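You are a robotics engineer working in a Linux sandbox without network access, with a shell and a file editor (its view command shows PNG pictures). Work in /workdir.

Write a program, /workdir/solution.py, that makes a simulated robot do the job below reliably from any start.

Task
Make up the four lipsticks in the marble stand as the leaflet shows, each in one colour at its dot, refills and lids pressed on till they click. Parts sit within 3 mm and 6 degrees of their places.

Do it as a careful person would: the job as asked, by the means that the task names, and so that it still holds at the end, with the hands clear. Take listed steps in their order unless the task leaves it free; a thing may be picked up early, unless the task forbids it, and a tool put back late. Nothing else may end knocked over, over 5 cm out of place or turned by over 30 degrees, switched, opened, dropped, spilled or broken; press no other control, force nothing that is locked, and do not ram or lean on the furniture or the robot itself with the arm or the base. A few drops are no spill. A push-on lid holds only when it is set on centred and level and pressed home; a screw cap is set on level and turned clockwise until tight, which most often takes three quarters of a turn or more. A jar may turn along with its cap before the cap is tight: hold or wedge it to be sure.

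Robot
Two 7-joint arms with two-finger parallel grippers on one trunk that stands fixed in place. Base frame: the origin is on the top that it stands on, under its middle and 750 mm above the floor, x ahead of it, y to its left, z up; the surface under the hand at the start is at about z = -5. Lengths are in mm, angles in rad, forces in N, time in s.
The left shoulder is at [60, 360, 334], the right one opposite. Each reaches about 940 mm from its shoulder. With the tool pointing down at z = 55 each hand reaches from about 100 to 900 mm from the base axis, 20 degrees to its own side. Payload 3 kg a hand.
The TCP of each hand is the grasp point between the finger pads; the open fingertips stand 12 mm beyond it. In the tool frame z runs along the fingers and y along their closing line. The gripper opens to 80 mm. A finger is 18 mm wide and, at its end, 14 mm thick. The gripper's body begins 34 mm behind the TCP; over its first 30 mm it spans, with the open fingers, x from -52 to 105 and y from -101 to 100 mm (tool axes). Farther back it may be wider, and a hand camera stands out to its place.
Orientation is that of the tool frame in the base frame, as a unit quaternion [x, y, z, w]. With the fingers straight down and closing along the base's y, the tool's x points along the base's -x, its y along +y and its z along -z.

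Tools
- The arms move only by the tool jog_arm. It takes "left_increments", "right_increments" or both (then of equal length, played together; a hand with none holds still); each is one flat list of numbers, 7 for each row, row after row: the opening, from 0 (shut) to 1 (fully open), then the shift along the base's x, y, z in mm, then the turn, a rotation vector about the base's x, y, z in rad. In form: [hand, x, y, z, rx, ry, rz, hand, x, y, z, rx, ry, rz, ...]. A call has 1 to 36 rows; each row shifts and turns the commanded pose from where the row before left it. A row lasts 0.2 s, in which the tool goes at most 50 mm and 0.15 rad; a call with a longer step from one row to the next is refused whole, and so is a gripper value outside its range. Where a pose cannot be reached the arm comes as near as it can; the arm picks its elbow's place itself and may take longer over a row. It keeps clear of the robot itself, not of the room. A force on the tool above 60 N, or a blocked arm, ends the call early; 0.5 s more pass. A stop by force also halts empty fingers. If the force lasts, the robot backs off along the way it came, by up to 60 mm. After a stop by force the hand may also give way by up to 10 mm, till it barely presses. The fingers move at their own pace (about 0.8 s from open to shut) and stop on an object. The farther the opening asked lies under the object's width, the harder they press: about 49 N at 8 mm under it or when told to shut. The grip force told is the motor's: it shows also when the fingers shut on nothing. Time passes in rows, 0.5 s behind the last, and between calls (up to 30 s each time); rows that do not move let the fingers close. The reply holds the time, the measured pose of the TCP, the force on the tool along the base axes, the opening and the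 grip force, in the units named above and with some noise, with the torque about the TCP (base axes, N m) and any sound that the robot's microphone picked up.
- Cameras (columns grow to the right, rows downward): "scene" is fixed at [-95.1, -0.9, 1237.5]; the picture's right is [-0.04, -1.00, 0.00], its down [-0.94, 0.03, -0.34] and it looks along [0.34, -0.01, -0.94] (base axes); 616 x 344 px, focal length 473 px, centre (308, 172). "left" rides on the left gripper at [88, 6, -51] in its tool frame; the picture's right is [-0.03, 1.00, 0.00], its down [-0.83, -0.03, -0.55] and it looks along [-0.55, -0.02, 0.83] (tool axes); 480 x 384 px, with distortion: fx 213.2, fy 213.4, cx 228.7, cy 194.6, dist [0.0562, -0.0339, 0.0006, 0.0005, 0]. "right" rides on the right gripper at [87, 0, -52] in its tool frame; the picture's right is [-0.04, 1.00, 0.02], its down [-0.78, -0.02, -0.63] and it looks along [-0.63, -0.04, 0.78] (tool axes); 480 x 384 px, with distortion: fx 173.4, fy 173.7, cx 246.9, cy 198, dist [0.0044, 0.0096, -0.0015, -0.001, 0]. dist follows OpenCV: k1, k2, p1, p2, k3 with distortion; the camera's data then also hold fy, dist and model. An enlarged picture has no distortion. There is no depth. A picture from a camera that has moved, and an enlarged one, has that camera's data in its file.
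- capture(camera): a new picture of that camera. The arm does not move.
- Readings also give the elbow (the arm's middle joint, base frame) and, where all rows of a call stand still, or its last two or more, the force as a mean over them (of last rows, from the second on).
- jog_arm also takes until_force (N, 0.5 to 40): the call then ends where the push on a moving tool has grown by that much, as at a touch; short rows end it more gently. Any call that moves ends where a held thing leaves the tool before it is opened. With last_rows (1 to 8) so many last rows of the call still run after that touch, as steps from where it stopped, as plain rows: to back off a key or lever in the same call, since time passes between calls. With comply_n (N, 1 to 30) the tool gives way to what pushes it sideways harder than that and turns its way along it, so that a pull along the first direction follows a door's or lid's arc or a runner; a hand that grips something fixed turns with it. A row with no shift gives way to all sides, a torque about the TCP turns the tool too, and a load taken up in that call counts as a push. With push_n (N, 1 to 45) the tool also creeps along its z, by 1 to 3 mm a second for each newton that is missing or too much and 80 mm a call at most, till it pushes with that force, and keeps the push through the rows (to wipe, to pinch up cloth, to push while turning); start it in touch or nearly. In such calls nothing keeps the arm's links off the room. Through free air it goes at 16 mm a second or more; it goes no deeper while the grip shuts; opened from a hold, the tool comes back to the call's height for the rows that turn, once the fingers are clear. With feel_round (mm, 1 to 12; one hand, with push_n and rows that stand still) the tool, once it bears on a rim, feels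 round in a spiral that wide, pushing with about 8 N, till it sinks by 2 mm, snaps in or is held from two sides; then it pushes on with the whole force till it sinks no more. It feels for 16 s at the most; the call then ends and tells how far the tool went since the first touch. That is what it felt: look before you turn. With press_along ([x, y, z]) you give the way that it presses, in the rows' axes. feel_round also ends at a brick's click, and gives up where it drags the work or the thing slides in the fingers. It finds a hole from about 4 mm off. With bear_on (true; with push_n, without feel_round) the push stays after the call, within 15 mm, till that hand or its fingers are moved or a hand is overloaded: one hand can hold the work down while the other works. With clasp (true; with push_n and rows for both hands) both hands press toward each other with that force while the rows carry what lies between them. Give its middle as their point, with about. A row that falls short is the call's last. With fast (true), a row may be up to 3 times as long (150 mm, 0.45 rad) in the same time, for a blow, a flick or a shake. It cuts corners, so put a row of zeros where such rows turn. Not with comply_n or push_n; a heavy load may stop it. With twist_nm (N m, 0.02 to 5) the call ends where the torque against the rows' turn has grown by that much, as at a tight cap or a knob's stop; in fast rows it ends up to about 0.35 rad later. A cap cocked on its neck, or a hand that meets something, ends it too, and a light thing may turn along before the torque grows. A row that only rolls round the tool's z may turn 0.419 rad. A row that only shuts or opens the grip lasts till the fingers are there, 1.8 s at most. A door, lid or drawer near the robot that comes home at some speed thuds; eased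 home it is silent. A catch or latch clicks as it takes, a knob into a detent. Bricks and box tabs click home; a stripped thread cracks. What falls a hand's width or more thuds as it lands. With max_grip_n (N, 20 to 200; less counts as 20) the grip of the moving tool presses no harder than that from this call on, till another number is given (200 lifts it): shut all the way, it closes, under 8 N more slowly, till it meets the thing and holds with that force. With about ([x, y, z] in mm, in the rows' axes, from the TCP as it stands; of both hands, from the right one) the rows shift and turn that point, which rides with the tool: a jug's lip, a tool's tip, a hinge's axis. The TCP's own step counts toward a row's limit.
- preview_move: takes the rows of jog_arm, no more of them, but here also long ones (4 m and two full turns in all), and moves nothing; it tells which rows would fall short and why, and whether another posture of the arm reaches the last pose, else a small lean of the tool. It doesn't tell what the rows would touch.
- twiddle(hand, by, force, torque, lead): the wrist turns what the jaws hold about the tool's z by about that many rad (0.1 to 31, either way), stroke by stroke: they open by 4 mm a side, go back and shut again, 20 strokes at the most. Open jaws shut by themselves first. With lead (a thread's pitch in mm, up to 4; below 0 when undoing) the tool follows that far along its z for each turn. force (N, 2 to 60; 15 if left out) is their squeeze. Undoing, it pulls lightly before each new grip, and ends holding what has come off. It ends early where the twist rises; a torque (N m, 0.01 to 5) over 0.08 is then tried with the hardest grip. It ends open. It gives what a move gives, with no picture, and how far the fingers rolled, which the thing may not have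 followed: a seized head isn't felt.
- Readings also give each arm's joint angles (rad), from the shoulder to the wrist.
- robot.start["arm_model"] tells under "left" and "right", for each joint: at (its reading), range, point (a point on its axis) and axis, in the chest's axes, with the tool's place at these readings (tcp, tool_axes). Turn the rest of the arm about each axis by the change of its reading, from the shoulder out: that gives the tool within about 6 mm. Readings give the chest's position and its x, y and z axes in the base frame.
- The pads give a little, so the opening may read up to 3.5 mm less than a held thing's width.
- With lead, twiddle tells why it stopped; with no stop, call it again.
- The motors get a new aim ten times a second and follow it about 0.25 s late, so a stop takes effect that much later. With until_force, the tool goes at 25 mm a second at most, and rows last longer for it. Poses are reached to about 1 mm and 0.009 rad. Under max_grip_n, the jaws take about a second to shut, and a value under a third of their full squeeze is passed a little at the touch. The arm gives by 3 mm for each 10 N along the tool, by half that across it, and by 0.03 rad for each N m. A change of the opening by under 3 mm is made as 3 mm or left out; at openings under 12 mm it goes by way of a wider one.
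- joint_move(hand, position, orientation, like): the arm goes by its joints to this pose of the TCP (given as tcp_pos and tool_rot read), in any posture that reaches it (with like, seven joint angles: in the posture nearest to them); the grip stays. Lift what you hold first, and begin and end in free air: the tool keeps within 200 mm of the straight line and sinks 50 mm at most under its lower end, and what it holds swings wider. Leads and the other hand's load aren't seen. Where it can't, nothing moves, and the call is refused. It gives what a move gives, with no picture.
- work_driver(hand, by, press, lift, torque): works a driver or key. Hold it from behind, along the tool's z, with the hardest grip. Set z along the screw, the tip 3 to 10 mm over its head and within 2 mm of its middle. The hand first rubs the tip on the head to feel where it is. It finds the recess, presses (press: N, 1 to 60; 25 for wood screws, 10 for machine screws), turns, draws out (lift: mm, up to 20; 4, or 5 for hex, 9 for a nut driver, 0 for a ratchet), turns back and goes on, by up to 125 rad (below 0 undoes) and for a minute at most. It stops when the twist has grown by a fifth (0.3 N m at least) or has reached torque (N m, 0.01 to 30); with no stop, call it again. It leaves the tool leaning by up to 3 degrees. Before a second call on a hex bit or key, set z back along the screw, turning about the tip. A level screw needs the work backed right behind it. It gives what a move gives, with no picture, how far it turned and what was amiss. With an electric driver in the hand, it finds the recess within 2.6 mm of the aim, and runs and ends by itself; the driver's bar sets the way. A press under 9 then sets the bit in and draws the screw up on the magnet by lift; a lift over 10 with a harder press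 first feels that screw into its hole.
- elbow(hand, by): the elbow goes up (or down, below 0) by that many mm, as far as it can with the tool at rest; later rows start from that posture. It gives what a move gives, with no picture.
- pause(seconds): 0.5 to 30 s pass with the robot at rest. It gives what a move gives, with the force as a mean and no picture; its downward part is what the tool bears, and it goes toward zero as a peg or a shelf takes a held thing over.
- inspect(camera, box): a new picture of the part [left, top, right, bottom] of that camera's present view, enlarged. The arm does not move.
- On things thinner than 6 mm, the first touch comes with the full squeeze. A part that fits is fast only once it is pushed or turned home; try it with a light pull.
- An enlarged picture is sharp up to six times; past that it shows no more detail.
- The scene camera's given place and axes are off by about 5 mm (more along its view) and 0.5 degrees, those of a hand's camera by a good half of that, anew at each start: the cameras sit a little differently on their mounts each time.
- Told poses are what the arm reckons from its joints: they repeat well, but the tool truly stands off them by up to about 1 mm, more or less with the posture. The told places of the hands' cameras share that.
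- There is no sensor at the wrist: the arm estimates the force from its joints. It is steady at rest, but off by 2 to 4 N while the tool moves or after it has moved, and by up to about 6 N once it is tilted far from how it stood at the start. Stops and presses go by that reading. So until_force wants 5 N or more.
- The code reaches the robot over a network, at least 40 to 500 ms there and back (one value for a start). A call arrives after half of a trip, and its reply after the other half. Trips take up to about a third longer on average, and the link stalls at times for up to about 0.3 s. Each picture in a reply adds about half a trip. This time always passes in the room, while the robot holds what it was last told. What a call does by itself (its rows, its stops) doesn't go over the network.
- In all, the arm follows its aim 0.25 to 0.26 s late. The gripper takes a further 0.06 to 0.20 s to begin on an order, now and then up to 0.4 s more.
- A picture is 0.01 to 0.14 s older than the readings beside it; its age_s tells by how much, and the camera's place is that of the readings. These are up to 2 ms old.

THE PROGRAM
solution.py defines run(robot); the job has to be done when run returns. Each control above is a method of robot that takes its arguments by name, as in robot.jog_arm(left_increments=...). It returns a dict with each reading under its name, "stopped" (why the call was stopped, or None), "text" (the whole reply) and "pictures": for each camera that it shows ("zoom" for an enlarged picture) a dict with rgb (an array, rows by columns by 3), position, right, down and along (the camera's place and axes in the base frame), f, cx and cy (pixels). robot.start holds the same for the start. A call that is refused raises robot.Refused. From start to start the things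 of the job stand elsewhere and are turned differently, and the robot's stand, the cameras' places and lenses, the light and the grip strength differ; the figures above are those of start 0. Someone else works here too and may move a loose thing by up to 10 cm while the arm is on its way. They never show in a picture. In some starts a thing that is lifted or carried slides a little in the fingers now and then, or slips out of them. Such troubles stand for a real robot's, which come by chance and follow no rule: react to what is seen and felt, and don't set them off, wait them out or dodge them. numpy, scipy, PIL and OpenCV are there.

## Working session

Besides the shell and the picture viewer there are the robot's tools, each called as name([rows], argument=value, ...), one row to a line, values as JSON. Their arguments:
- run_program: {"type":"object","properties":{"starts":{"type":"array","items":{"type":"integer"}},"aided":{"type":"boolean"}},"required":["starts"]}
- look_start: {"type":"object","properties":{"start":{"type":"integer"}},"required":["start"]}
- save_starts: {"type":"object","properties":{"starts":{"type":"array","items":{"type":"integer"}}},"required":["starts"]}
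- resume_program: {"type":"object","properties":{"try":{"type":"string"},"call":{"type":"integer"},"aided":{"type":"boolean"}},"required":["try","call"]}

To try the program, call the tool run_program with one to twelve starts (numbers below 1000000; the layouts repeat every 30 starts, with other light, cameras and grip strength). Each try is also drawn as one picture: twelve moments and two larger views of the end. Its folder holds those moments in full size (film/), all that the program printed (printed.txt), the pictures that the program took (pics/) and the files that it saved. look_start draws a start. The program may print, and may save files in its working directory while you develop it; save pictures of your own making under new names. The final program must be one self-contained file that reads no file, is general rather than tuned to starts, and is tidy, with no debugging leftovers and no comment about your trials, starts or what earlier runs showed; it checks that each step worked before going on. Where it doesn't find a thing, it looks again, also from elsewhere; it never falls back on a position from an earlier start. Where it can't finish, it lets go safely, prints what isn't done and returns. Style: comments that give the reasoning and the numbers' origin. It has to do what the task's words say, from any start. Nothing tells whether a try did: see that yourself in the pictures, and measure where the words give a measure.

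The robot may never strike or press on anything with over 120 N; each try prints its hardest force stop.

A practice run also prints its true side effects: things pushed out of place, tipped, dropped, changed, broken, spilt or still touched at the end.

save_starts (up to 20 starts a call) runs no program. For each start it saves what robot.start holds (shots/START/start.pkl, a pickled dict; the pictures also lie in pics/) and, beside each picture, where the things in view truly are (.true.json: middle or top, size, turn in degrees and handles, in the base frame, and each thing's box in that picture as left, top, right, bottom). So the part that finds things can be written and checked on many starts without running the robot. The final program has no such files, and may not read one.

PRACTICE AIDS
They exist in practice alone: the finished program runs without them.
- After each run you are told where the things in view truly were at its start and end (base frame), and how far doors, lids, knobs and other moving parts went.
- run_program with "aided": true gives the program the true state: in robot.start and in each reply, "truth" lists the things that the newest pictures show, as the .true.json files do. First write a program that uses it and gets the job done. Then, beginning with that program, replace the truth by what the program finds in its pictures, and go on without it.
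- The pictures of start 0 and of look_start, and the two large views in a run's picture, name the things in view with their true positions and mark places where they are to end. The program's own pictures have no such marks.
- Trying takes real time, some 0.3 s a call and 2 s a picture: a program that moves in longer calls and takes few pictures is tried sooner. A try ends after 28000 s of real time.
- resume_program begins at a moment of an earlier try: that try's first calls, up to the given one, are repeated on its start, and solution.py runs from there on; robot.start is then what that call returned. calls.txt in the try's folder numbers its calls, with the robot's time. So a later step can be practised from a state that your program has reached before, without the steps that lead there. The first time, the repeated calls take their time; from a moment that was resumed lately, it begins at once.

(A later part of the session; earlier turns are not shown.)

run_program(starts=[2,3,9,18,19,22,23,25], aided=true)

```text
start 2: the program ran to its end; ended at 84 s after 91 calls; force stops 0; side effects: none; picture: runs/012_start2/film.png
truly, at the start (base frame, mm): lipstick stand middle [325.0, 19.0, 11.0], turned -86.0 degrees; lipstick case middle [152.0, 12.0, 17.0], turned 166.0 degrees; lipstick case middle [276.0, 176.0, 17.0], turned 82.0 degrees; lipstick case middle [176.0, -37.0, 17.0], turned -86.0 degrees; lipstick case middle [116.0, 155.0, 17.0], turned 125.0 degrees; lipstick refill middle [380.0, 79.0, 8.0], turned -94.0 degrees; lipstick lid middle [464.0, -202.0, 11.0], turned -3.0 degrees; lipstick refill middle [413.0, -35.0, 8.0], turned -60.0 degrees; lipstick lid middle [355.0, -132.0, 11.0], turned 110.0 degrees; lipstick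 refill middle [398.0, 240.0, 8.0], turned -165.0 degrees; lipstick lid middle [232.0, -140.0, 11.0], turned 121.0 degrees; lipstick refill middle [451.0, 31.0, 34.0], turned 103.0 degrees; lipstick lid middle [337.0, -208.0, 11.0], turned -69.0 degrees; leaflet middle [586.0, 70.0, 138.0], turned -81.0 degrees; refill rack middle [448.0, 56.0, 9.0], turned -82.0 degrees
truly, at the end (base frame, mm): lipstick stand middle [326.0, 19.0, 11.0], turned -86.0 degrees; lipstick case middle [152.0, 12.0, 17.0], turned 166.0 degrees; lipstick case middle [276.0, 176.0, 17.0], turned 82.0 degrees; lipstick case middle [176.0, -37.0, 17.0], turned -86.0 degrees; lipstick case middle [116.0, 155.0, 17.0], turned 125.0 degrees; lipstick refill middle [380.0, 79.0, 8.0], turned -94.0 degrees; lipstick lid middle [464.0, -202.0, 11.0], turned -3.0 degrees; lipstick refill middle [413.0, -35.0, 8.0], turned -60.0 degrees; lipstick lid middle [355.0, -132.0, 11.0], turned 110.0 degrees; lipstick refill middle [398.0, 240.0, 8.0], turned -165.0 degrees; lipstick lid middle [232.0, -140.0, 11.0], turned 121.0 degrees; lipstick refill middle [451.0, 31.0, 34.0], turned 103.0 degrees; lipstick lid middle [337.0, -208.0, 11.0], turned -69.0 degrees
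{'left': np.float64(35.6), 'right': np.float64(35.5)} 23.0

start 3: the program ran to its end; ended at 98 s after 95 calls; force stops 0; side effects: none; picture: runs/012_start3/film.png
truly, at the start (base frame, mm): lipstick stand middle [332.0, 85.0, 10.0], turned -92.0 degrees; lipstick case middle [314.0, 282.0, 16.0], turned -3.0 degrees; lipstick case middle [264.0, 101.0, 16.0], turned 110.0 degrees; lipstick case middle [161.0, -33.0, 16.0], turned 106.0 degrees; lipstick case middle [421.0, -73.0, 16.0], turned -6.0 degrees; lipstick refill middle [430.0, 155.0, 7.0], turned 108.0 degrees; lipstick lid middle [380.0, -226.0, 10.0], turned 15.0 degrees; lipstick refill middle [448.0, 16.0, 7.0], turned 17.0 degrees; lipstick lid middle [248.0, 423.0, 10.0], turned 25.0 degrees; lipstick refill middle [407.0, 277.0, 7.0], turned -83.0 degrees; lipstick lid middle [383.0, 343.0, 10.0], turned -145.0 degrees; lipstick refill middle [478.0, 140.0, 31.0], turned -174.0 degrees; lipstick lid middle [366.0, -59.0, 10.0], turned -73.0 degrees; leaflet middle [612.0, 115.0, 127.0], turned -83.0 degrees; refill rack middle [475.0, 162.0, 8.0], turned -83.0 degrees
truly, at the end (base frame, mm): lipstick stand middle [333.0, 86.0, 10.0], turned -92.0 degrees; lipstick case middle [314.0, 282.0, 16.0], turned -3.0 degrees; lipstick case middle [264.0, 101.0, 16.0], turned 110.0 degrees; lipstick case middle [161.0, -33.0, 16.0], turned 106.0 degrees; lipstick case middle [421.0, -73.0, 16.0], turned -6.0 degrees; lipstick refill middle [430.0, 155.0, 7.0], turned 108.0 degrees; lipstick lid middle [380.0, -226.0, 10.0], turned 15.0 degrees; lipstick refill middle [448.0, 16.0, 7.0], turned 17.0 degrees; lipstick lid middle [248.0, 423.0, 10.0], turned 25.0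 degrees; lipstick refill middle [407.0, 277.0, 7.0], turned -83.0 degrees; lipstick lid middle [383.0, 343.0, 10.0], turned -145.0 degrees; lipstick refill middle [478.0, 140.0, 31.0], turned -174.0 degrees; lipstick lid middle [343.0, -150.0, 10.0], turned -66.0 degrees
{'left': np.float64(33.3), 'right': np.float64(33.9)} 21.0

start 9: the program crashed; ended at 0 s after 4 calls; force stops 0; side effects: none; picture: runs/012_start9/film.png
truly, at the start (base frame, mm): lipstick stand middle [360.0, 100.0, 8.0], turned -94.0 degrees; lipstick case middle [321.0, 419.0, 14.0], turned -152.0 degrees; lipstick case middle [371.0, 314.0, 14.0], turned 75.0 degrees; lipstick case middle [215.0, 26.0, 14.0], turned 86.0 degrees; lipstick case middle [449.0, 330.0, 14.0], turned -121.0 degrees; lipstick refill middle [525.0, 105.0, 5.0], turned 11.0 degrees; lipstick lid middle [384.0, -195.0, 7.0], turned 74.0 degrees; lipstick refill middle [490.0, -95.0, 5.0], turned 89.0 degrees; lipstick lid middle [419.0, -102.0, 7.0], turned 177.0 degrees; lipstick refill middle [344.0, 231.0, 5.0], turned 2.0 degrees; lipstick lid middle [236.0, -107.0, 7.0], turned -124.0 degrees; lipstick refill middle [453.0, 64.0, 5.0], turned -77.0 degrees; lipstick lid middle [245.0, -220.0, 7.0], turned 61.0 degrees; leaflet middle [637.0, 88.0, 136.0], turned -85.0 degrees; refill rack middle [490.0, 75.0, 6.0], turned -85.0 degrees
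truly, at the end (base frame, mm): lipstick stand middle [360.0, 100.0, 8.0], turned -94.0 degrees; lipstick case middle [321.0, 419.0, 14.0], turned -152.0 degrees; lipstick case middle [371.0, 314.0, 14.0], turned 75.0 degrees; lipstick case middle [215.0, 26.0, 14.0], turned 86.0 degrees; lipstick case middle [449.0, 330.0, 14.0], turned -121.0 degrees; lipstick refill middle [525.0, 105.0, 5.0], turned 11.0 degrees; lipstick lid middle [384.0, -195.0, 7.0], turned 74.0 degrees; lipstick refill middle [490.0, -95.0, 5.0], turned 89.0 degrees; lipstick lid middle [419.0, -102.0, 7.0], turned 177.0 degrees; lipstick refill middle [344.0, 231.0, 5.0], turned 2.0 degrees; lipstick lid middle [236.0, -107.0, 7.0], turned -124.0 degrees; lipstick refill middle [453.0, 64.0, 5.0], turned -77.0 degrees; lipstick lid middle [245.0, -220.0, 7.0], turned 61.0 degrees; leaflet middle [637.0, 88.0, 136.0], turned -85.0 degrees; refill rack middle [490.0, 75.0, 6.0], turned -85.0 degrees
Traceback (most recent call last):
  File "solution.py", line 408, in run
    for h in HANDS: a=arms[h]; a.line(a.aim.shifted(UP*(430-a.aim.p[2])),45); go(h,[430,300*sg[h],520],0)
                               ~~~~~~^^^^^^^^^^^^^^^^^^^^^^^^^^^^^^^^^^^^^^^
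  File "solution.py", line 368, in line
    return self.jog(shift, spin, min(int(np.ceil(rows)), 33), **options)
           ~~~~~~~~^^^^^^^^^^^^^^^^^^^^^^^^^^^^^^^^^^^^^^^^^^^^^^^^^^^^^
  File "solution.py", line 359, in jog
    reply = self.link.call("jog_arm", **{f"{self.hand}_increments": [float(n) for n in numbers]}, **options)
  File "solution.py", line 303, in call
    raise Setback(f"{control} was refused: {refusal}") from None
<run_path>.Setback: jog_arm was refused: 1.0025 is not a number from 0 to 1

start 18: the program ran to its end; ended at 91 s after 80 calls; force stops 0; side effects: none; picture: runs/012_start18/film.png
truly, at the start (base frame, mm): lipstick stand middle [342.0, 16.0, 2.0], turned -96.0 degrees; lipstick case middle [328.0, 282.0, 8.0], turned 173.0 degrees; lipstick case middle [231.0, 161.0, 8.0], turned -28.0 degrees; lipstick case middle [330.0, 216.0, 8.0], turned -22.0 degrees; lipstick case middle [545.0, 341.0, 8.0], turned 91.0 degrees; lipstick refill middle [512.0, -29.0, -1.0], turned -25.0 degrees; lipstick lid middle [354.0, -313.0, 2.0], turned -159.0 degrees; lipstick refill middle [452.0, -173.0, -1.0], turned 52.0 degrees; lipstick lid middle [429.0, -229.0, 14.0], turned -53.0 degrees; lipstick refill middle [441.0, 154.0, -1.0], turned 40.0 degrees; lipstick lid middle [208.0, -129.0, 2.0], turned 53.0 degrees; lipstick refill middle [434.0, -87.0, -1.0], turned 93.0 degrees; lipstick lid middle [282.0, -379.0, 2.0], turned -77.0 degrees; leaflet middle [624.0, -14.0, 124.0], turned -94.0 degrees; refill rack middle [478.0, -3.0, 1.0], turned 86.0 degrees
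truly, at the end (base frame, mm): lipstick stand middle [342.0, 16.0, 2.0], turned -96.0 degrees; lipstick case middle [328.0, 282.0, 8.0], turned 173.0 degrees; lipstick case middle [231.0, 161.0, 8.0], turned -28.0 degrees; lipstick case middle [330.0, 216.0, 8.0], turned -22.0 degrees; lipstick case middle [545.0, 341.0, 8.0], turned 91.0 degrees; lipstick refill middle [512.0, -29.0, -1.0], turned -25.0 degrees; lipstick lid middle [354.0, -313.0, 2.0], turned -159.0 degrees; lipstick refill middle [452.0, -173.0, -1.0], turned 52.0 degrees; lipstick lid middle [429.0, -229.0, 14.0], turned -53.0 degrees; lipstick refill middle [441.0, 154.0, -1.0], turned 40.0 degrees; lipstick lid middle [208.0, -129.0, 2.0], turned 53.0 degrees; lipstick refill middle [434.0, -87.0, -1.0], turned 93.0 degrees; lipstick lid middle [282.0, -379.0, 2.0], turned -77.0 degrees
{'left': np.float64(26.1), 'right': np.float64(26.7)} 14.0

start 19: the program crashed; ended at 1 s after 4 calls; force stops 0; side effects: none; picture: runs/012_start19/film.png
truly, at the start (base frame, mm): lipstick stand middle [339.0, 16.0, 2.0], turned -116.0 degrees; lipstick case middle [431.0, 286.0, 8.0], turned 167.0 degrees; lipstick case middle [240.0, 110.0, 8.0], turned -75.0 degrees; lipstick case middle [407.0, 164.0, 8.0], turned 151.0 degrees; lipstick case middle [232.0, -36.0, 8.0], turned -81.0 degrees; lipstick refill middle [455.0, 107.0, 24.0], turned -40.0 degrees; lipstick lid middle [338.0, -293.0, 2.0], turned -59.0 degrees; lipstick refill middle [411.0, -67.0, -1.0], turned -72.0 degrees; lipstick lid middle [404.0, -189.0, 2.0], turned 103.0 degrees; lipstick refill middle [469.0, 153.0, 24.0], turned -7.0 degrees; lipstick lid middle [237.0, -152.0, 2.0], turned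 -102.0 degrees; lipstick refill middle [482.0, 199.0, 24.0], turned 7.0 degrees; lipstick lid middle [237.0, -233.0, 2.0], turned 104.0 degrees; leaflet middle [599.0, -21.0, 130.0], turned -102.0 degrees; refill rack middle [462.0, 130.0, 0.0], turned -107.0 degrees; small petal ring middle [868.0, -379.0, 12.0], turned 123.0 degrees
truly, at the end (base frame, mm): lipstick stand middle [339.0, 16.0, 2.0], turned -116.0 degrees; lipstick case middle [431.0, 286.0, 8.0], turned 167.0 degrees; lipstick case middle [240.0, 110.0, 8.0], turned -75.0 degrees; lipstick case middle [407.0, 164.0, 8.0], turned 151.0 degrees; lipstick case middle [232.0, -36.0, 8.0], turned -81.0 degrees; lipstick refill middle [455.0, 107.0, 24.0], turned -40.0 degrees; lipstick lid middle [338.0, -293.0, 2.0], turned -59.0 degrees; lipstick refill middle [411.0, -67.0, -1.0], turned -72.0 degrees; lipstick lid middle [404.0, -189.0, 2.0], turned 103.0 degrees; lipstick refill middle [469.0, 153.0, 24.0], turned -7.0 degrees; lipstick lid middle [237.0, -152.0, 2.0], turned -102.0 degrees; lipstick refill middle [482.0, 199.0, 24.0], turned 7.0 degrees; lipstick lid middle [237.0, -233.0, 2.0], turned 104.0 degrees; leaflet middle [599.0, -21.0, 130.0], turned -102.0 degrees; refill rack middle [462.0, 130.0, 0.0], turned -107.0 degrees; small petal ring middle [868.0, -379.0, 12.0], turned 123.0 degrees
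Traceback (most recent call last):
  File "solution.py", line 408, in run
    for h in HANDS: a=arms[h]; a.line(a.aim.shifted(UP*(430-a.aim.p[2])),45); go(h,[430,300*sg[h],520],0)
                               ~~~~~~^^^^^^^^^^^^^^^^^^^^^^^^^^^^^^^^^^^^^^^
  File "solution.py", line 368, in line
    return self.jog(shift, spin, min(int(np.ceil(rows)), 33), **options)
           ~~~~~~~~^^^^^^^^^^^^^^^^^^^^^^^^^^^^^^^^^^^^^^^^^^^^^^^^^^^^^
  File "solution.py", line 359, in jog
    reply = self.link.call("jog_arm", **{f"{self.hand}_increments": [float(n) for n in numbers]}, **options)
  File "solution.py", line 303, in call
    raise Setback(f"{control} was refused: {refusal}") from None
<run_path>.Setback: jog_arm was refused: 1.00125 is not a number from 0 to 1

start 22: the program crashed; ended at 3 s after 4 calls; force stops 0; side effects: none; picture: runs/012_start22/film.png
truly, at the start (base frame, mm): lipstick stand middle [336.0, -99.0, 11.0], turned 108.0 degrees; lipstick case middle [240.0, 155.0, 18.0], turned 126.0 degrees; lipstick case middle [433.0, -282.0, 18.0], turned -115.0 degrees; lipstick case middle [327.0, 133.0, 18.0], turned 75.0 degrees; lipstick case middle [169.0, -188.0, 18.0], turned 29.0 degrees; lipstick refill middle [397.0, 88.0, 8.0], turned -102.0 degrees; lipstick lid middle [252.0, 232.0, 11.0], turned -38.0 degrees; lipstick refill middle [513.0, -97.0, 8.0], turned -3.0 degrees; lipstick lid middle [488.0, -242.0, 24.0], turned -90.0 degrees; lipstick refill middle [390.0, 185.0, 8.0], turned -11.0 degrees; lipstick lid middle [75.0, 187.0, 11.0], turned 87.0 degrees; lipstick refill middle [407.0, -50.0, 8.0], turned -74.0 degrees; lipstick lid middle [253.0, -293.0, 11.0], turned 4.0 degrees; leaflet middle [597.0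, 33.0, 138.0], turned -76.0 degrees; plastic leaf middle [877.0, 363.0, 17.0], turned -123.0 degrees; refill rack middle [455.0, -4.0, 9.0], turned -76.0 degrees
truly, at the end (base frame, mm): lipstick stand middle [336.0, -99.0, 11.0], turned 108.0 degrees; lipstick case middle [240.0, 155.0, 18.0], turned 126.0 degrees; lipstick case middle [433.0, -282.0, 18.0], turned -115.0 degrees; lipstick case middle [327.0, 133.0, 18.0], turned 75.0 degrees; lipstick case middle [169.0, -188.0, 18.0], turned 29.0 degrees; lipstick refill middle [397.0, 88.0, 8.0], turned -102.0 degrees; lipstick lid middle [252.0, 232.0, 11.0], turned -38.0 degrees; lipstick refill middle [513.0, -97.0, 8.0], turned -3.0 degrees; lipstick lid middle [488.0, -242.0, 24.0], turned -90.0 degrees; lipstick refill middle [390.0, 185.0, 8.0], turned -11.0 degrees; lipstick lid middle [75.0, 187.0, 11.0], turned 87.0 degrees; lipstick refill middle [407.0, -50.0, 8.0], turned -74.0 degrees; lipstick lid middle [253.0, -293.0, 11.0], turned 4.0 degrees; leaflet middle [597.0, 33.0, 138.0], turned -76.0 degrees; plastic leaf middle [877.0, 363.0, 17.0], turned -123.0 degrees; refill rack middle [455.0, -4.0, 9.0], turned -76.0 degrees
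Traceback (most recent call last):
  File "solution.py", line 408, in run
    for h in HANDS: a=arms[h]; a.line(a.aim.shifted(UP*(430-a.aim.p[2])),45); go(h,[430,300*sg[h],520],0)
                               ~~~~~~^^^^^^^^^^^^^^^^^^^^^^^^^^^^^^^^^^^^^^^
  File "solution.py", line 368, in line
    return self.jog(shift, spin, min(int(np.ceil(rows)), 33), **options)
           ~~~~~~~~^^^^^^^^^^^^^^^^^^^^^^^^^^^^^^^^^^^^^^^^^^^^^^^^^^^^^
  File "solution.py", line 359, in jog
    reply = self.link.call("jog_arm", **{f"{self.hand}_increments": [float(n) for n in numbers]}, **options)
  File "solution.py", line 303, in call
    raise Setback(f"{control} was refused: {refusal}") from None
<run_path>.Setback: jog_arm was refused: 1.0025 is not a number from 0 to 1

start 23: the program crashed; ended at 0 s after 4 calls; force stops 0; side effects: none; picture: runs/012_start23/film.png
truly, at the start (base frame, mm): lipstick stand middle [286.0, 37.0, 3.0], turned -138.0 degrees; lipstick case middle [408.0, 248.0, 9.0], turned -103.0 degrees; lipstick case middle [365.0, 324.0, 9.0], turned 57.0 degrees; lipstick case middle [538.0, 218.0, 9.0], turned 46.0 degrees; lipstick case middle [397.0, 197.0, 9.0], turned 112.0 degrees; lipstick refill middle [444.0, 27.0, 24.0], turned 163.0 degrees; lipstick lid middle [248.0, -216.0, 3.0], turned -153.0 degrees; lipstick refill middle [428.0, -17.0, 24.0], turned -36.0 degrees; lipstick lid middle [239.0, -129.0, 3.0], turned -19.0 degrees; lipstick refill middle [463.0, 216.0, 0.0], turned -116.0 degrees; lipstick lid middle [374.0, -219.0, 3.0], turned -134.0 degrees; lipstick refill middle [411.0, -61.0, 24.0], turned 93.0 degrees; lipstick lid middle [134.0, -214.0, 3.0], turned -99.0 degrees; leaflet middle [582.0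, -47.0, 129.0], turned -101.0 degrees; refill rack middle [436.0, 5.0, 1.0], turned -110.0 degrees
truly, at the end (base frame, mm): lipstick stand middle [286.0, 37.0, 3.0], turned -138.0 degrees; lipstick case middle [408.0, 248.0, 9.0], turned -103.0 degrees; lipstick case middle [365.0, 324.0, 9.0], turned 57.0 degrees; lipstick case middle [538.0, 218.0, 9.0], turned 46.0 degrees; lipstick case middle [397.0, 197.0, 9.0], turned 112.0 degrees; lipstick refill middle [444.0, 27.0, 24.0], turned 163.0 degrees; lipstick lid middle [248.0, -216.0, 3.0], turned -153.0 degrees; lipstick refill middle [428.0, -17.0, 24.0], turned -36.0 degrees; lipstick lid middle [239.0, -129.0, 3.0], turned -19.0 degrees; lipstick refill middle [463.0, 216.0, 0.0], turned -116.0 degrees; lipstick lid middle [374.0, -219.0, 3.0], turned -134.0 degrees; lipstick refill middle [411.0, -61.0, 24.0], turned 93.0 degrees; lipstick lid middle [134.0, -214.0, 3.0], turned -99.0 degrees; leaflet middle [582.0, -47.0, 129.0], turned -101.0 degrees; refill rack middle [436.0, 5.0, 1.0], turned -110.0 degrees
Traceback (most recent call last):
  File "solution.py", line 408, in run
    for h in HANDS: a=arms[h]; a.line(a.aim.shifted(UP*(430-a.aim.p[2])),45); go(h,[430,300*sg[h],520],0)
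                               ~~~~~~^^^^^^^^^^^^^^^^^^^^^^^^^^^^^^^^^^^^^^^
  File "solution.py", line 368, in line
    return self.jog(shift, spin, min(int(np.ceil(rows)), 33), **options)
           ~~~~~~~~^^^^^^^^^^^^^^^^^^^^^^^^^^^^^^^^^^^^^^^^^^^^^^^^^^^^^
  File "solution.py", line 359, in jog
    reply = self.link.call("jog_arm", **{f"{self.hand}_increments": [float(n) for n in numbers]}, **options)
  File "solution.py", line 303, in call
    raise Setback(f"{control} was refused: {refusal}") from None
<run_path>.Setback: jog_arm was refused: 1.00125 is not a number from 0 to 1

start 25: the program ran to its end; ended at 94 s after 108 calls; force stops 0; side effects: none; picture: runs/012_start25/film.png
truly, at the start (base frame, mm): lipstick stand middle [352.0, 85.0, 8.0], turned 100.0 degrees; lipstick case middle [244.0, -102.0, 14.0], turned -22.0 degrees; lipstick case middle [272.0, 56.0, 14.0], turned 119.0 degrees; lipstick case middle [213.0, 238.0, 14.0], turned 177.0 degrees; lipstick case middle [278.0, -66.0, 14.0], turned 137.0 degrees; lipstick refill middle [492.0, 114.0, 32.0], turned 102.0 degrees; lipstick lid middle [433.0, -153.0, 7.0], turned 103.0 degrees; lipstick refill middle [490.0, -112.0, 4.0], turned -176.0 degrees; lipstick lid middle [379.0, 246.0, 7.0], turned -157.0 degrees; lipstick refill middle [445.0, 259.0, 4.0], turned 119.0 degrees; lipstick lid middle [336.0, -106.0, 7.0], turned 38.0 degrees; lipstick refill middle [489.0, 60.0, 32.0], turned -16.0 degrees; lipstick lid middle [305.0, -203.0, 7.0], turned -80.0 degrees; leaflet middle [644.0, 108.0, 126.0], turned -88.0 degrees; refill rack middle [491.0, 87.0, 6.0], turned -93.0 degrees
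truly, at the end (base frame, mm): lipstick stand middle [353.0, 85.0, 8.0], turned 100.0 degrees; lipstick case middle [244.0, -102.0, 14.0], turned -22.0 degrees; lipstick case middle [224.0, 137.0, 14.0], turned 120.0 degrees; lipstick case middle [213.0, 238.0, 14.0], turned 177.0 degrees; lipstick case middle [278.0, -66.0, 14.0], turned 137.0 degrees; lipstick refill middle [492.0, 114.0, 32.0], turned 102.0 degrees; lipstick lid middle [433.0, -153.0, 7.0], turned 103.0 degrees; lipstick refill middle [490.0, -112.0, 4.0], turned -176.0 degrees; lipstick lid middle [379.0, 246.0, 7.0], turned -157.0 degrees; lipstick refill middle [445.0, 259.0, 4.0], turned 119.0 degrees; lipstick lid middle [336.0, -106.0, 7.0], turned 38.0 degrees; lipstick refill middle [489.0, 60.0, 32.0], turned -16.0 degrees; lipstick lid middle [305.0, -203.0, 7.0], turned -80.0 degrees
{'left': np.float64(32.7), 'right': np.float64(33.4)} 21.0
```

```bash
cd /workdir && ls && ls dev dev/src && cat dev/src/00_head.py dev/src/10_geometry.py
```

```text
dev
pics
runs
shots
solution.py
start0
dev:
a.png
b.png
base0.py
e1.py
e2.py
e3.py
e4.py
e5.py
e6.py
e7.py
m1.py
m2.py
m3.py
mont.py
scenes0.png
scenes1.png
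scenes2.png
scenes3.png
scenes4.png
src

dev/src:
00_head.py
10_geometry.py
20_kinematics.py
30_robot.py
"""Make up four lipsticks in the marble stand."""

import itertools

import cv2
import numpy as np
from scipy import ndimage
from scipy.optimize import least_squares
from scipy.spatial.transform import Rotation

# ---------------------------------------------------------------- geometry

UP = np.array([0.0, 0.0, 1.0])
HANDS = ("left", "right")


def other(hand):
    return "right" if hand == "left" else "left"


def unit(v):
    v = np.asarray(v, float)
    return v / np.maximum(np.linalg.norm(v, axis=-1, keepdims=True), 1e-9)


def dot(a, b):
    return np.sum(a * b, axis=-1)


def turn(vector):
    """Rotation matrix of a rotation vector."""
    return Rotation.from_rotvec(vector).as_matrix()


def turn_between(start, end):
    """Rotation vector, in base axes, that takes one orientation to another."""
    return Rotation.from_matrix(end @ start.T).as_rotvec()


def swing(a, b):
    """The smallest rotation that takes direction a to direction b."""
    return turn(unit(np.cross(a, b)) * angle_between(a, b))


def angle_between(a, b):
    return float(np.arctan2(np.linalg.norm(np.cross(a, b)), a @ b))


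def heading(angle):
    return np.array([np.cos(angle), np.sin(angle), 0.0])


def frame(z, x):
    """Orientation with its z along z and its x as near to x as can be."""
    z = unit(z)
    y = unit(np.cross(z, x))
    return np.column_stack([np.cross(y, z), y, z])


def frame_about(z):
    """Any orientation with its z along z."""
    return frame(z, np.eye(3)[np.argmin(np.abs(z))])


class Pose:
    """A place p and an orientation R (its columns are the frame's axes)."""

    def __init__(self, p, R):
        self.p, self.R = np.array(p, float), np.array(R, float)

    def __matmul__(self, inner):
        return Pose(self.p + self.R @ inner.p, self.R @ inner.R)

    def inverse(self):
        return Pose(-self.R.T @ self.p, self.R.T)

    def world(self, points):
        return np.asarray(points, float) @ self.R.T + self.p

    def local(self, points):
        return (np.asarray(points, float) - self.p) @ self.R

    def shifted(self, by):
        return Pose(self.p + by, self.R)


class Box:
    def __init__(self, pose, half):
        self.pose, self.half = pose, np.array(half, float)

    @classmethod
    def between(cls, low, high):
        low, high = np.array(low, float), np.array(high, float)
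        return cls(Pose((low + high) / 2, np.eye(3)), np.abs(high - low) / 2)

    def carried(self, pose):
        return Box(pose @ self.pose, self.half)

    def distance(self, points):
        """Signed distance: below zero inside."""
        q = np.abs(self.pose.local(points)) - self.half
        return np.linalg.norm(np.maximum(q, 0), axis=-1) + np.minimum(q.max(axis=-1), 0)

    def surface(self, step):
        lines = [np.linspace(-h, h, int(np.ceil(2 * h / step)) + 1) for h in self.half]
        grid = np.stack(np.meshgrid(*lines), axis=-1).reshape(-1, 3)
        return self.pose.world(grid[np.isclose(np.abs(grid), self.half).any(axis=1)])

    def hides(self, eye, points, grow=0.0):
        """Which of the points have this box between themselves and the eye."""
        start = self.pose.local(eye)
        way = self.pose.local(points) - start
        way = np.where(np.abs(way) < 1e-9, 1e-9, way)
        a, b = (-self.half - grow - start) / way, (self.half + grow - start) / way
        enter, leave = np.minimum(a, b).max(axis=-1), np.maximum(a, b).min(axis=-1)
        return (enter < leave) & (enter < 1) & (leave > 0)
```

```bash
cd /workdir && cat dev/src/20_kinematics.py dev/src/30_robot.py dev/e7.py
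```

```text
# -------------------------------------------------------------- kinematics

# Link lengths, as the joint points of robot.start["arm_model"] give them.
UPPER_ARM, FOREARM, ELBOW_OFFSET, WRIST_OFFSET, TOOL_LENGTH = 316.0, 384.0, 82.5, 88.0, 207.0


class Kinematics:
    """One arm's joints. The left arm is the right one mirrored in y."""

    def __init__(self, start, hand):
        model = start["arm_model"][hand]
        self.mirror = np.array([1.0, -1.0 if hand == "left" else 1.0, 1.0])
        self.shoulder = np.array(start["chest position"]) + model["point"][0]
        self.low, self.high = np.array(model["range"]).T

    def margin(self, joints):
        """How far the nearest joint is from its stop."""
        return np.minimum(joints - self.low, self.high - joints).min(axis=-1)

    def forward(self, joints):
        """For rows of joint angles: TCP, tool axes, and the links as a chain of points."""
        joints = np.atleast_2d(joints)
        about = lambda axis, k: turn(np.outer(joints[:, k], axis))
        y_axis = [0.0, 1.0, 0.0]
        upper = about(UP, 0) @ about(y_axis, 1) @ about(UP, 2)
        fore = upper @ about(y_axis, 3)
        wrist = fore @ about(UP, 4) @ about(y_axis, 5)
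        tool = wrist @ about(UP, 6)
        steps = [0 * upper[..., 0], upper[..., 2] * (UPPER_ARM - 100),
                 upper @ [ELBOW_OFFSET, 0, 100], fore @ [-ELBOW_OFFSET, 0, 100],
                 fore[..., 2] * (FOREARM - 100), wrist[..., 0] * -WRIST_OFFSET,
                 tool[..., 2] * (TOOL_LENGTH - 150), tool[..., 2] * 150]
        chain = self.shoulder + np.cumsum(np.stack(steps, axis=1), axis=1) * self.mirror
        return chain[:, -1], tool * np.outer(self.mirror, self.mirror), chain[:, :-1]

    def postures(self, pose, margin=0.04):
        """All postures that reach a pose, in closed form for a sweep of the last joint."""
        x, y, z = (pose.R * np.outer(self.mirror, self.mirror)).T
        j7, bend, side = (g.ravel() for g in np.meshgrid(
            np.arange(self.low[6], self.high[6], 0.04), [1.0, -1.0], [1.0, -1.0]))
        outward = np.outer(np.sin(j7), y) - np.outer(np.cos(j7), x)
        axis6 = np.outer(np.sin(j7), x) + np.outer(np.cos(j7), y)
        wrist = (pose.p - self.shoulder) * self.mirror - TOOL_LENGTH * z - WRIST_OFFSET * outward
        span, way = np.linalg.norm(wrist, axis=1), unit(wrist)
        a, b = np.hypot(UPPER_ARM, ELBOW_OFFSET), np.hypot(FOREARM, ELBOW_OFFSET)
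        kink_a, kink_b = np.arctan(ELBOW_OFFSET / UPPER_ARM), np.arctan(ELBOW_OFFSET / FOREARM)
        with np.errstate(invalid="ignore", divide="ignore"):   # out of reach gives NaN
            j4 = np.pi + kink_a + kink_b - np.arccos((a * a + b * b - span ** 2) / (2 * a * b))
            off_line = np.arccos((b * b + span ** 2 - a * a) / (2 * b * span)) + kink_b
            along, across = dot(way, outward), way @ z
            slope = np.arctan2(across, along) + bend * np.arccos(np.cos(off_line) / np.hypot(along, across))
            axis5 = np.cos(slope)[:, None] * outward + np.outer(np.sin(slope), z)
            axis4 = unit(np.cross(way, axis5))
            axis3 = np.cos(j4)[:, None] * axis5 - np.sin(j4)[:, None] * np.cross(axis4, axis5)
            j1 = np.arctan2(side * axis3[:, 1], side * axis3[:, 0])
            j2 = side * np.arccos(np.clip(axis3[:, 2], -1, 1))
            axis2 = np.column_stack([-np.sin(j1), np.cos(j1), 0 * j1])
            j3 = np.arctan2(dot(np.cross(axis2, axis4), axis3), dot(axis2, axis4))
            j5 = np.arctan2(dot(np.cross(axis4, axis6), axis5), dot(axis4, axis6))
            j6 = (np.pi - slope) % (2 * np.pi) - np.pi / 2
            joints = np.column_stack([j1, j2, j3, j4, j5, j6, j7])
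            return joints[self.margin(joints) > margin]

    def strain(self, joints):
        """A cost for postures: joints near their stops, and an elbow swung out sideways."""
        room = np.minimum(joints - self.low, self.high - joints)
        # The arm is straight, and cannot follow a line, well before joint 4 meets its stop.
        room[:, 3] = np.minimum(room[:, 3], joints[:, 3] - 0.55)
        sideways = np.sin(joints[:, 1]) * np.sin(joints[:, 2])
        return (np.sum(np.maximum(1 - room / 0.45, 0) ** 2, axis=1) * 3 + 2.5 * sideways ** 2
                + 0.12 * joints[:, 2] ** 2 + 0.04 * joints[:, 4] ** 2)


# ---------------------------------------------------------- arms and cameras

FULL_OPENING = 80.0
FINGERTIP = 12.0    # the fingertips stand this far beyond the TCP
PAD_HALF = 9.0      # half a finger's width


class Setback(Exception):
    """A step did not work; the job looks again and goes on from what it sees."""


class Picture:
    """An undistorted picture and the pose of its camera."""

    def __init__(self, rgb, f, centre, pose, tool=None, blinds=()):
        self.rgb, self.f, self.centre = rgb, f, np.array(centre, float)
        self.pose, self.tool = pose, tool
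        self.blinds = list(blinds)   # boxes of the camera's own gripper
        self.size = np.array(rgb.shape[1::-1])

    def project(self, points):
        local = self.pose.local(points)
        return self.centre + self.f * local[..., :2] / np.maximum(local[..., 2:], 1.0)

    def rays(self, pixels):
        flat = (np.asarray(pixels, float) - self.centre) / self.f
        return unit(flat @ self.pose.R[:, :2].T + self.pose.R[:, 2])

    def on_level(self, pixels, z):
        rays = self.rays(pixels)
        return self.pose.p + rays * (z - self.pose.p[2]) / np.minimum(rays[..., 2:], -0.02)

    def pixel_size(self, point):
        """Millimetres per pixel at a point."""
        return max(self.pose.local(point)[2], 1.0) / self.f

    def shows(self, points, border=2):
        pixels = self.project(points)
        seen = np.all((pixels > border) & (pixels < self.size - 1 - border), axis=-1)
        for box in self.blinds:
            seen &= ~box.hides(self.pose.p, points, 0.5)
        return seen

    def sample(self, pixels):
        """Colours at a grid of pixel places."""
        return cv2.remap(self.rgb, np.float32(pixels), None, cv2.INTER_LINEAR,
                         borderMode=cv2.BORDER_REPLICATE)


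class Camera:
    """Takes enlarged pictures, and corrects their told poses by what was measured."""

    def __init__(self, link, name, arm=None):
        self.link, self.name, self.arm = link, name, arm
        self.lens = link.call("capture", camera=name)["pictures"][name]
        self.size = np.array(self.lens["rgb"].shape[1::-1], float)
        self.correction = Pose(np.zeros(3), np.eye(3))
        self.gain = np.ones(3, np.float32)
        self.mounts = []
        self.note_mount(self.lens)

    @staticmethod
    def told(data):
        axes = np.column_stack([data["right"], data["down"], data["along"]])
        return Pose(data["position"], Rotation.from_matrix(axes).as_matrix())

    def note_mount(self, data):
        """The tool's turn is told to 3 digits only, so the mount is a mean over the first pictures."""
        if len(self.mounts) < 9:
            self.mounts.append(self.arm.pose.inverse() @ self.told(data) if self.arm else self.told(data))
            self.mount = Pose(np.mean([m.p for m in self.mounts], axis=0),
                              Rotation.from_matrix([m.R for m in self.mounts]).mean().as_matrix())

    @property
    def pose(self):
        return (self.arm.pose @ self.mount if self.arm else self.mount) @ self.correction

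    def pixels(self, points):
        """Where points lie in the plain view; good enough to aim an enlargement."""
        local = self.pose.local(points)
        return [self.lens["cx"], self.lens["cy"]] + self.lens["f"] * local[..., :2] / np.maximum(local[..., 2:], 1.0)

    def take(self, middle=None, zoom=1.0):
        half = self.size / 2 / np.clip(zoom, 1.0, 6.0)
        middle = half if middle is None else np.clip(middle, half, self.size - half)
        box = [int(round(v)) for v in (*(middle - half), *(middle + half))]
        data = self.link.call("inspect", camera=self.name, box=box)["pictures"]["zoom"]
        self.note_mount(data)
        tool = self.told(data) @ self.mount.inverse() if self.arm else None
        blinds = [b.carried(tool) for b in self.arm.blinds()] if self.arm else []
        # cx and cy count from the picture's corner, array indices from the first pixel's middle.
        return Picture(np.float32(data["rgb"]) * self.gain, data["f"], (data["cx"] - 0.5, data["cy"] - 0.5),
                       self.told(data) @ self.correction, tool, blinds)

    def look_at(self, point, radius):
        """A picture that holds a ball of that radius round the point."""
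        ball = self.pixels(point + radius * unit([d for d in itertools.product((-1, 0, 1), repeat=3) if any(d)]))
        low, high = ball.min(axis=0), ball.max(axis=0)
        return self.take((low + high) / 2, np.min(self.size / (high - low)))


class Link:
    """Calls the robot, and keeps its newest readings and the sounds it heard."""

    def __init__(self, robot):
        self.robot, self.readings, self.sounds = robot, dict(robot.start), []

    def call(self, control, **arguments):
        try:
            reply = getattr(self.robot, control)(**arguments)
        except self.robot.Refused as refusal:
            raise Setback(f"{control} was refused: {refusal}") from None
        self.readings.update(reply)
        self.sounds += [line for line in reply["text"].splitlines() if line.startswith("heard")]
        return reply


def finger_boxes(opening):
    """Each finger: its 18 x 14 mm end, and the two steps in which it thickens toward the body."""
    steps = ((PAD_HALF, 0, 14, -6, FINGERTIP), (9.5, 5, 19, -16, -6), (10.5, 8, 27, -34, -16))
    return [Box.between((-x, side * (opening / 2 + inner), back), (x, side * (opening / 2 + outer), front))
            for side in (-1, 1) for x, inner, outer, back, front in steps]


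class Arm:
    def __init__(self, link, hand):
        self.link, self.hand = link, hand
        self.kinematics = Kinematics(link.readings, hand)
        self.aim = self.pose           # rows move on from the commanded pose, so it is tracked
        self.asked_opening = self.opening
        self.camera = Camera(link, hand, self)
        lens = self.camera.mount
        # The body is slim at its front and has its told width further back; the
        # camera is a cube of about 36 mm behind its lens, on a stalk from the flange.
        self.body = [Box.between((-25, -102, -55), (25, 102, -34)),
                     Box.between((-45, -102, -125), (34, 102, -55)),
                     Box(lens.shifted(-18 * lens.R[:, 2]), (20, 19, 19)),
                     Box.between((34, lens.p[1] - 9, -108), (85, lens.p[1] + 9, -68))]
        self.body_points = np.vstack([box.surface(13) for box in self.body])
        self.load = None               # the held part, in the tool's frame

    def reading(self, name):
        return np.array(self.link.readings[f"{self.hand}_{name}"], float)

    @property
    def pose(self):
        return Pose(self.reading("tcp_pos"), Rotation.from_quat(self.reading("tool_rot")).as_matrix())

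    @property
    def joints(self):
        return self.reading("joint angles")

    @property
    def opening(self):
        return float(self.reading("opening"))

    @property
    def force(self):
        return self.reading("force")

    def blinds(self):
        return finger_boxes(self.opening) + self.body[:1]

    def jog(self, shift, spin, rows, rest=0, **options):
        """Equal rows, then some at rest. True if the call was stopped early."""
        grip = self.asked_opening / FULL_OPENING
        numbers = [grip, *(shift / max(rows, 1)), *(spin / max(rows, 1))] * rows + [grip, 0, 0, 0, 0, 0, 0] * rest
        reply = self.link.call("jog_arm", **{f"{self.hand}_increments": [float(n) for n in numbers]}, **options)
        cut_short = bool(reply["stopped"]) or "out of reach" in reply["text"]
        self.aim = self.pose if cut_short else Pose(self.aim.p + shift, turn(spin) @ self.aim.R)
        return bool(reply["stopped"])

    def line(self, goal, step=25.0, **options):
        """Straight to a pose, step mm a row. True if something stopped it."""
        shift, spin = goal.p - self.aim.p, turn_between(self.aim.R, goal.R)
        rows = max(np.linalg.norm(shift) / step, np.linalg.norm(spin) / 0.1, 1)
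        return self.jog(shift, spin, min(int(np.ceil(rows)), 33), **options)

    def settle(self, goal, within=0.45):
        """Line, then trim by the readings: the joints stick by about half a millimetre."""
        self.line(goal)
        for _ in range(3):
            miss = goal.p - self.pose.p
            if np.linalg.norm(miss) < within:
                break
            if np.linalg.norm(miss) > 5:
                raise Setback(f"the {self.hand} hand does not get to its place")
            self.line(self.aim.shifted(0.8 * miss))

    def rest(self):
        """Stand still, and return the force as a mean."""
        self.jog(np.zeros(3), np.zeros(3), 0, rest=3)
        return self.force

    def set_opening(self, opening, squeeze=200):
        self.asked_opening = float(np.clip(opening, 0, FULL_OPENING))
        self.jog(np.zeros(3), np.zeros(3), 0, rest=2, max_grip_n=squeeze)

    def take_posture(self, joints):
        places, axes, _ = self.kinematics.forward(joints)
        reply = self.link.call("joint_move", hand=self.hand, position=places[0].tolist(),
                               orientation=Rotation.from_matrix(axes[0]).as_quat().tolist(), like=joints.tolist())
        self.aim = self.pose if reply["stopped"] else Pose(places[0], axes[0])
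        if reply["stopped"]:
            raise Setback(f"the {self.hand} arm was stopped on its way: {reply['stopped']}")
import pickle
def run(robot):
    link=Link(robot); arms={h:Arm(link,h) for h in HANDS}; scene=Camera(link,'scene'); out=[]
    T=robot.start['truth']; get=lambda n:[t for t in T if t['name'].endswith(n)]
    def keep(tag,cam,p,**k): out.append(dict(tag=tag,cam=cam,rgb=p.rgb.astype(np.uint8),f=p.f,centre=p.centre,p=p.pose.p,R=p.pose.R,tool=None if p.tool is None else (p.tool.p,p.tool.R),opening=arms[cam].opening if cam in arms else 0,**k))
    def go(h,p,yaw,test=False):
        K=arms[h].kinematics; Q=K.postures(Pose(p,frame(-UP,-heading(yaw))))
        if not len(Q) or K.strain(Q).min()>1.5: return False
        if not test: arms[h].take_posture(Q[np.argmin(K.strain(Q))])
        return True
    sg={'left':1,'right':-1}
    for h in HANDS: a=arms[h]; a.line(a.aim.shifted(UP*(430-a.aim.p[2])),45); go(h,[430,300*sg[h],520],0)
    zoom=np.linalg.norm(scene.pose.p-[330,0,0])/scene.lens['f']/0.8
    n=int(np.ceil(zoom-.2)); zoom=n-.1
    for i in range(n):
        for j in range(n): keep('tile','scene',scene.take(scene.size*[(i+.5)/n,(j+.5)/n],zoom))
    S=get('stand')[0]; c=np.array(S['centre']); top=S['foot_top_z'][1]; c[2]=top; s=S['size'][0]/220; ex=heading(np.radians(S['yaw'])); ey=np.cross(UP,ex)
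    L=get('leaflet')[0]; ly=np.radians(L['yaw']+90); touch={}
    parts=get('case')+get('k refill')+get('lid')
    for h in HANDS:
        a=arms[h]; az=np.arctan2(*(c-a.kinematics.shoulder)[1::-1])
        go(h,c+UP*220,ly); keep('wide',h,a.camera.take())
        for dz,yaw in((220,ly),(125,az+1.3),(125,az-1.3),(90,az)):
            if go(h,c+UP*dz,yaw):
                for k in(-1,1): keep('cal',h,a.camera.look_at(c+ex*75*s*k,36))
        a.set_opening(0); P=Pose(c-ey*10+UP*22,a.aim.R); go(h,c+UP*90,ly); P.R=a.aim.R
        a.line(P); a.line(P.shifted(-UP*16),2,until_force=6); touch[h]=a.pose.p[2]; a.line(P.shifted(UP*110)); a.set_opening(36)
        for t in parts:
            p=np.array(t['centre'])
            if (p[1]>c[1])==(h=='left') and go(h,p+UP*120,ly,True) and abs(p[1])<330 and p[0]>220:
                go(h,[p[0],p[1],140],ly); a.line(Pose([p[0],p[1],max(t['foot_top_z'][1]+35,62)],a.aim.R)); keep('part',h,a.camera.look_at(p,42),truth=t); a.line(Pose([p[0],p[1],140],a.aim.R))
        a.line(a.aim.shifted(UP*100),45); go(h,[430,300*sg[h],520],0)
    pickle.dump(dict(pics=out,truth=T,touch=touch),open('data.pkl','wb')); print(touch,top)
```

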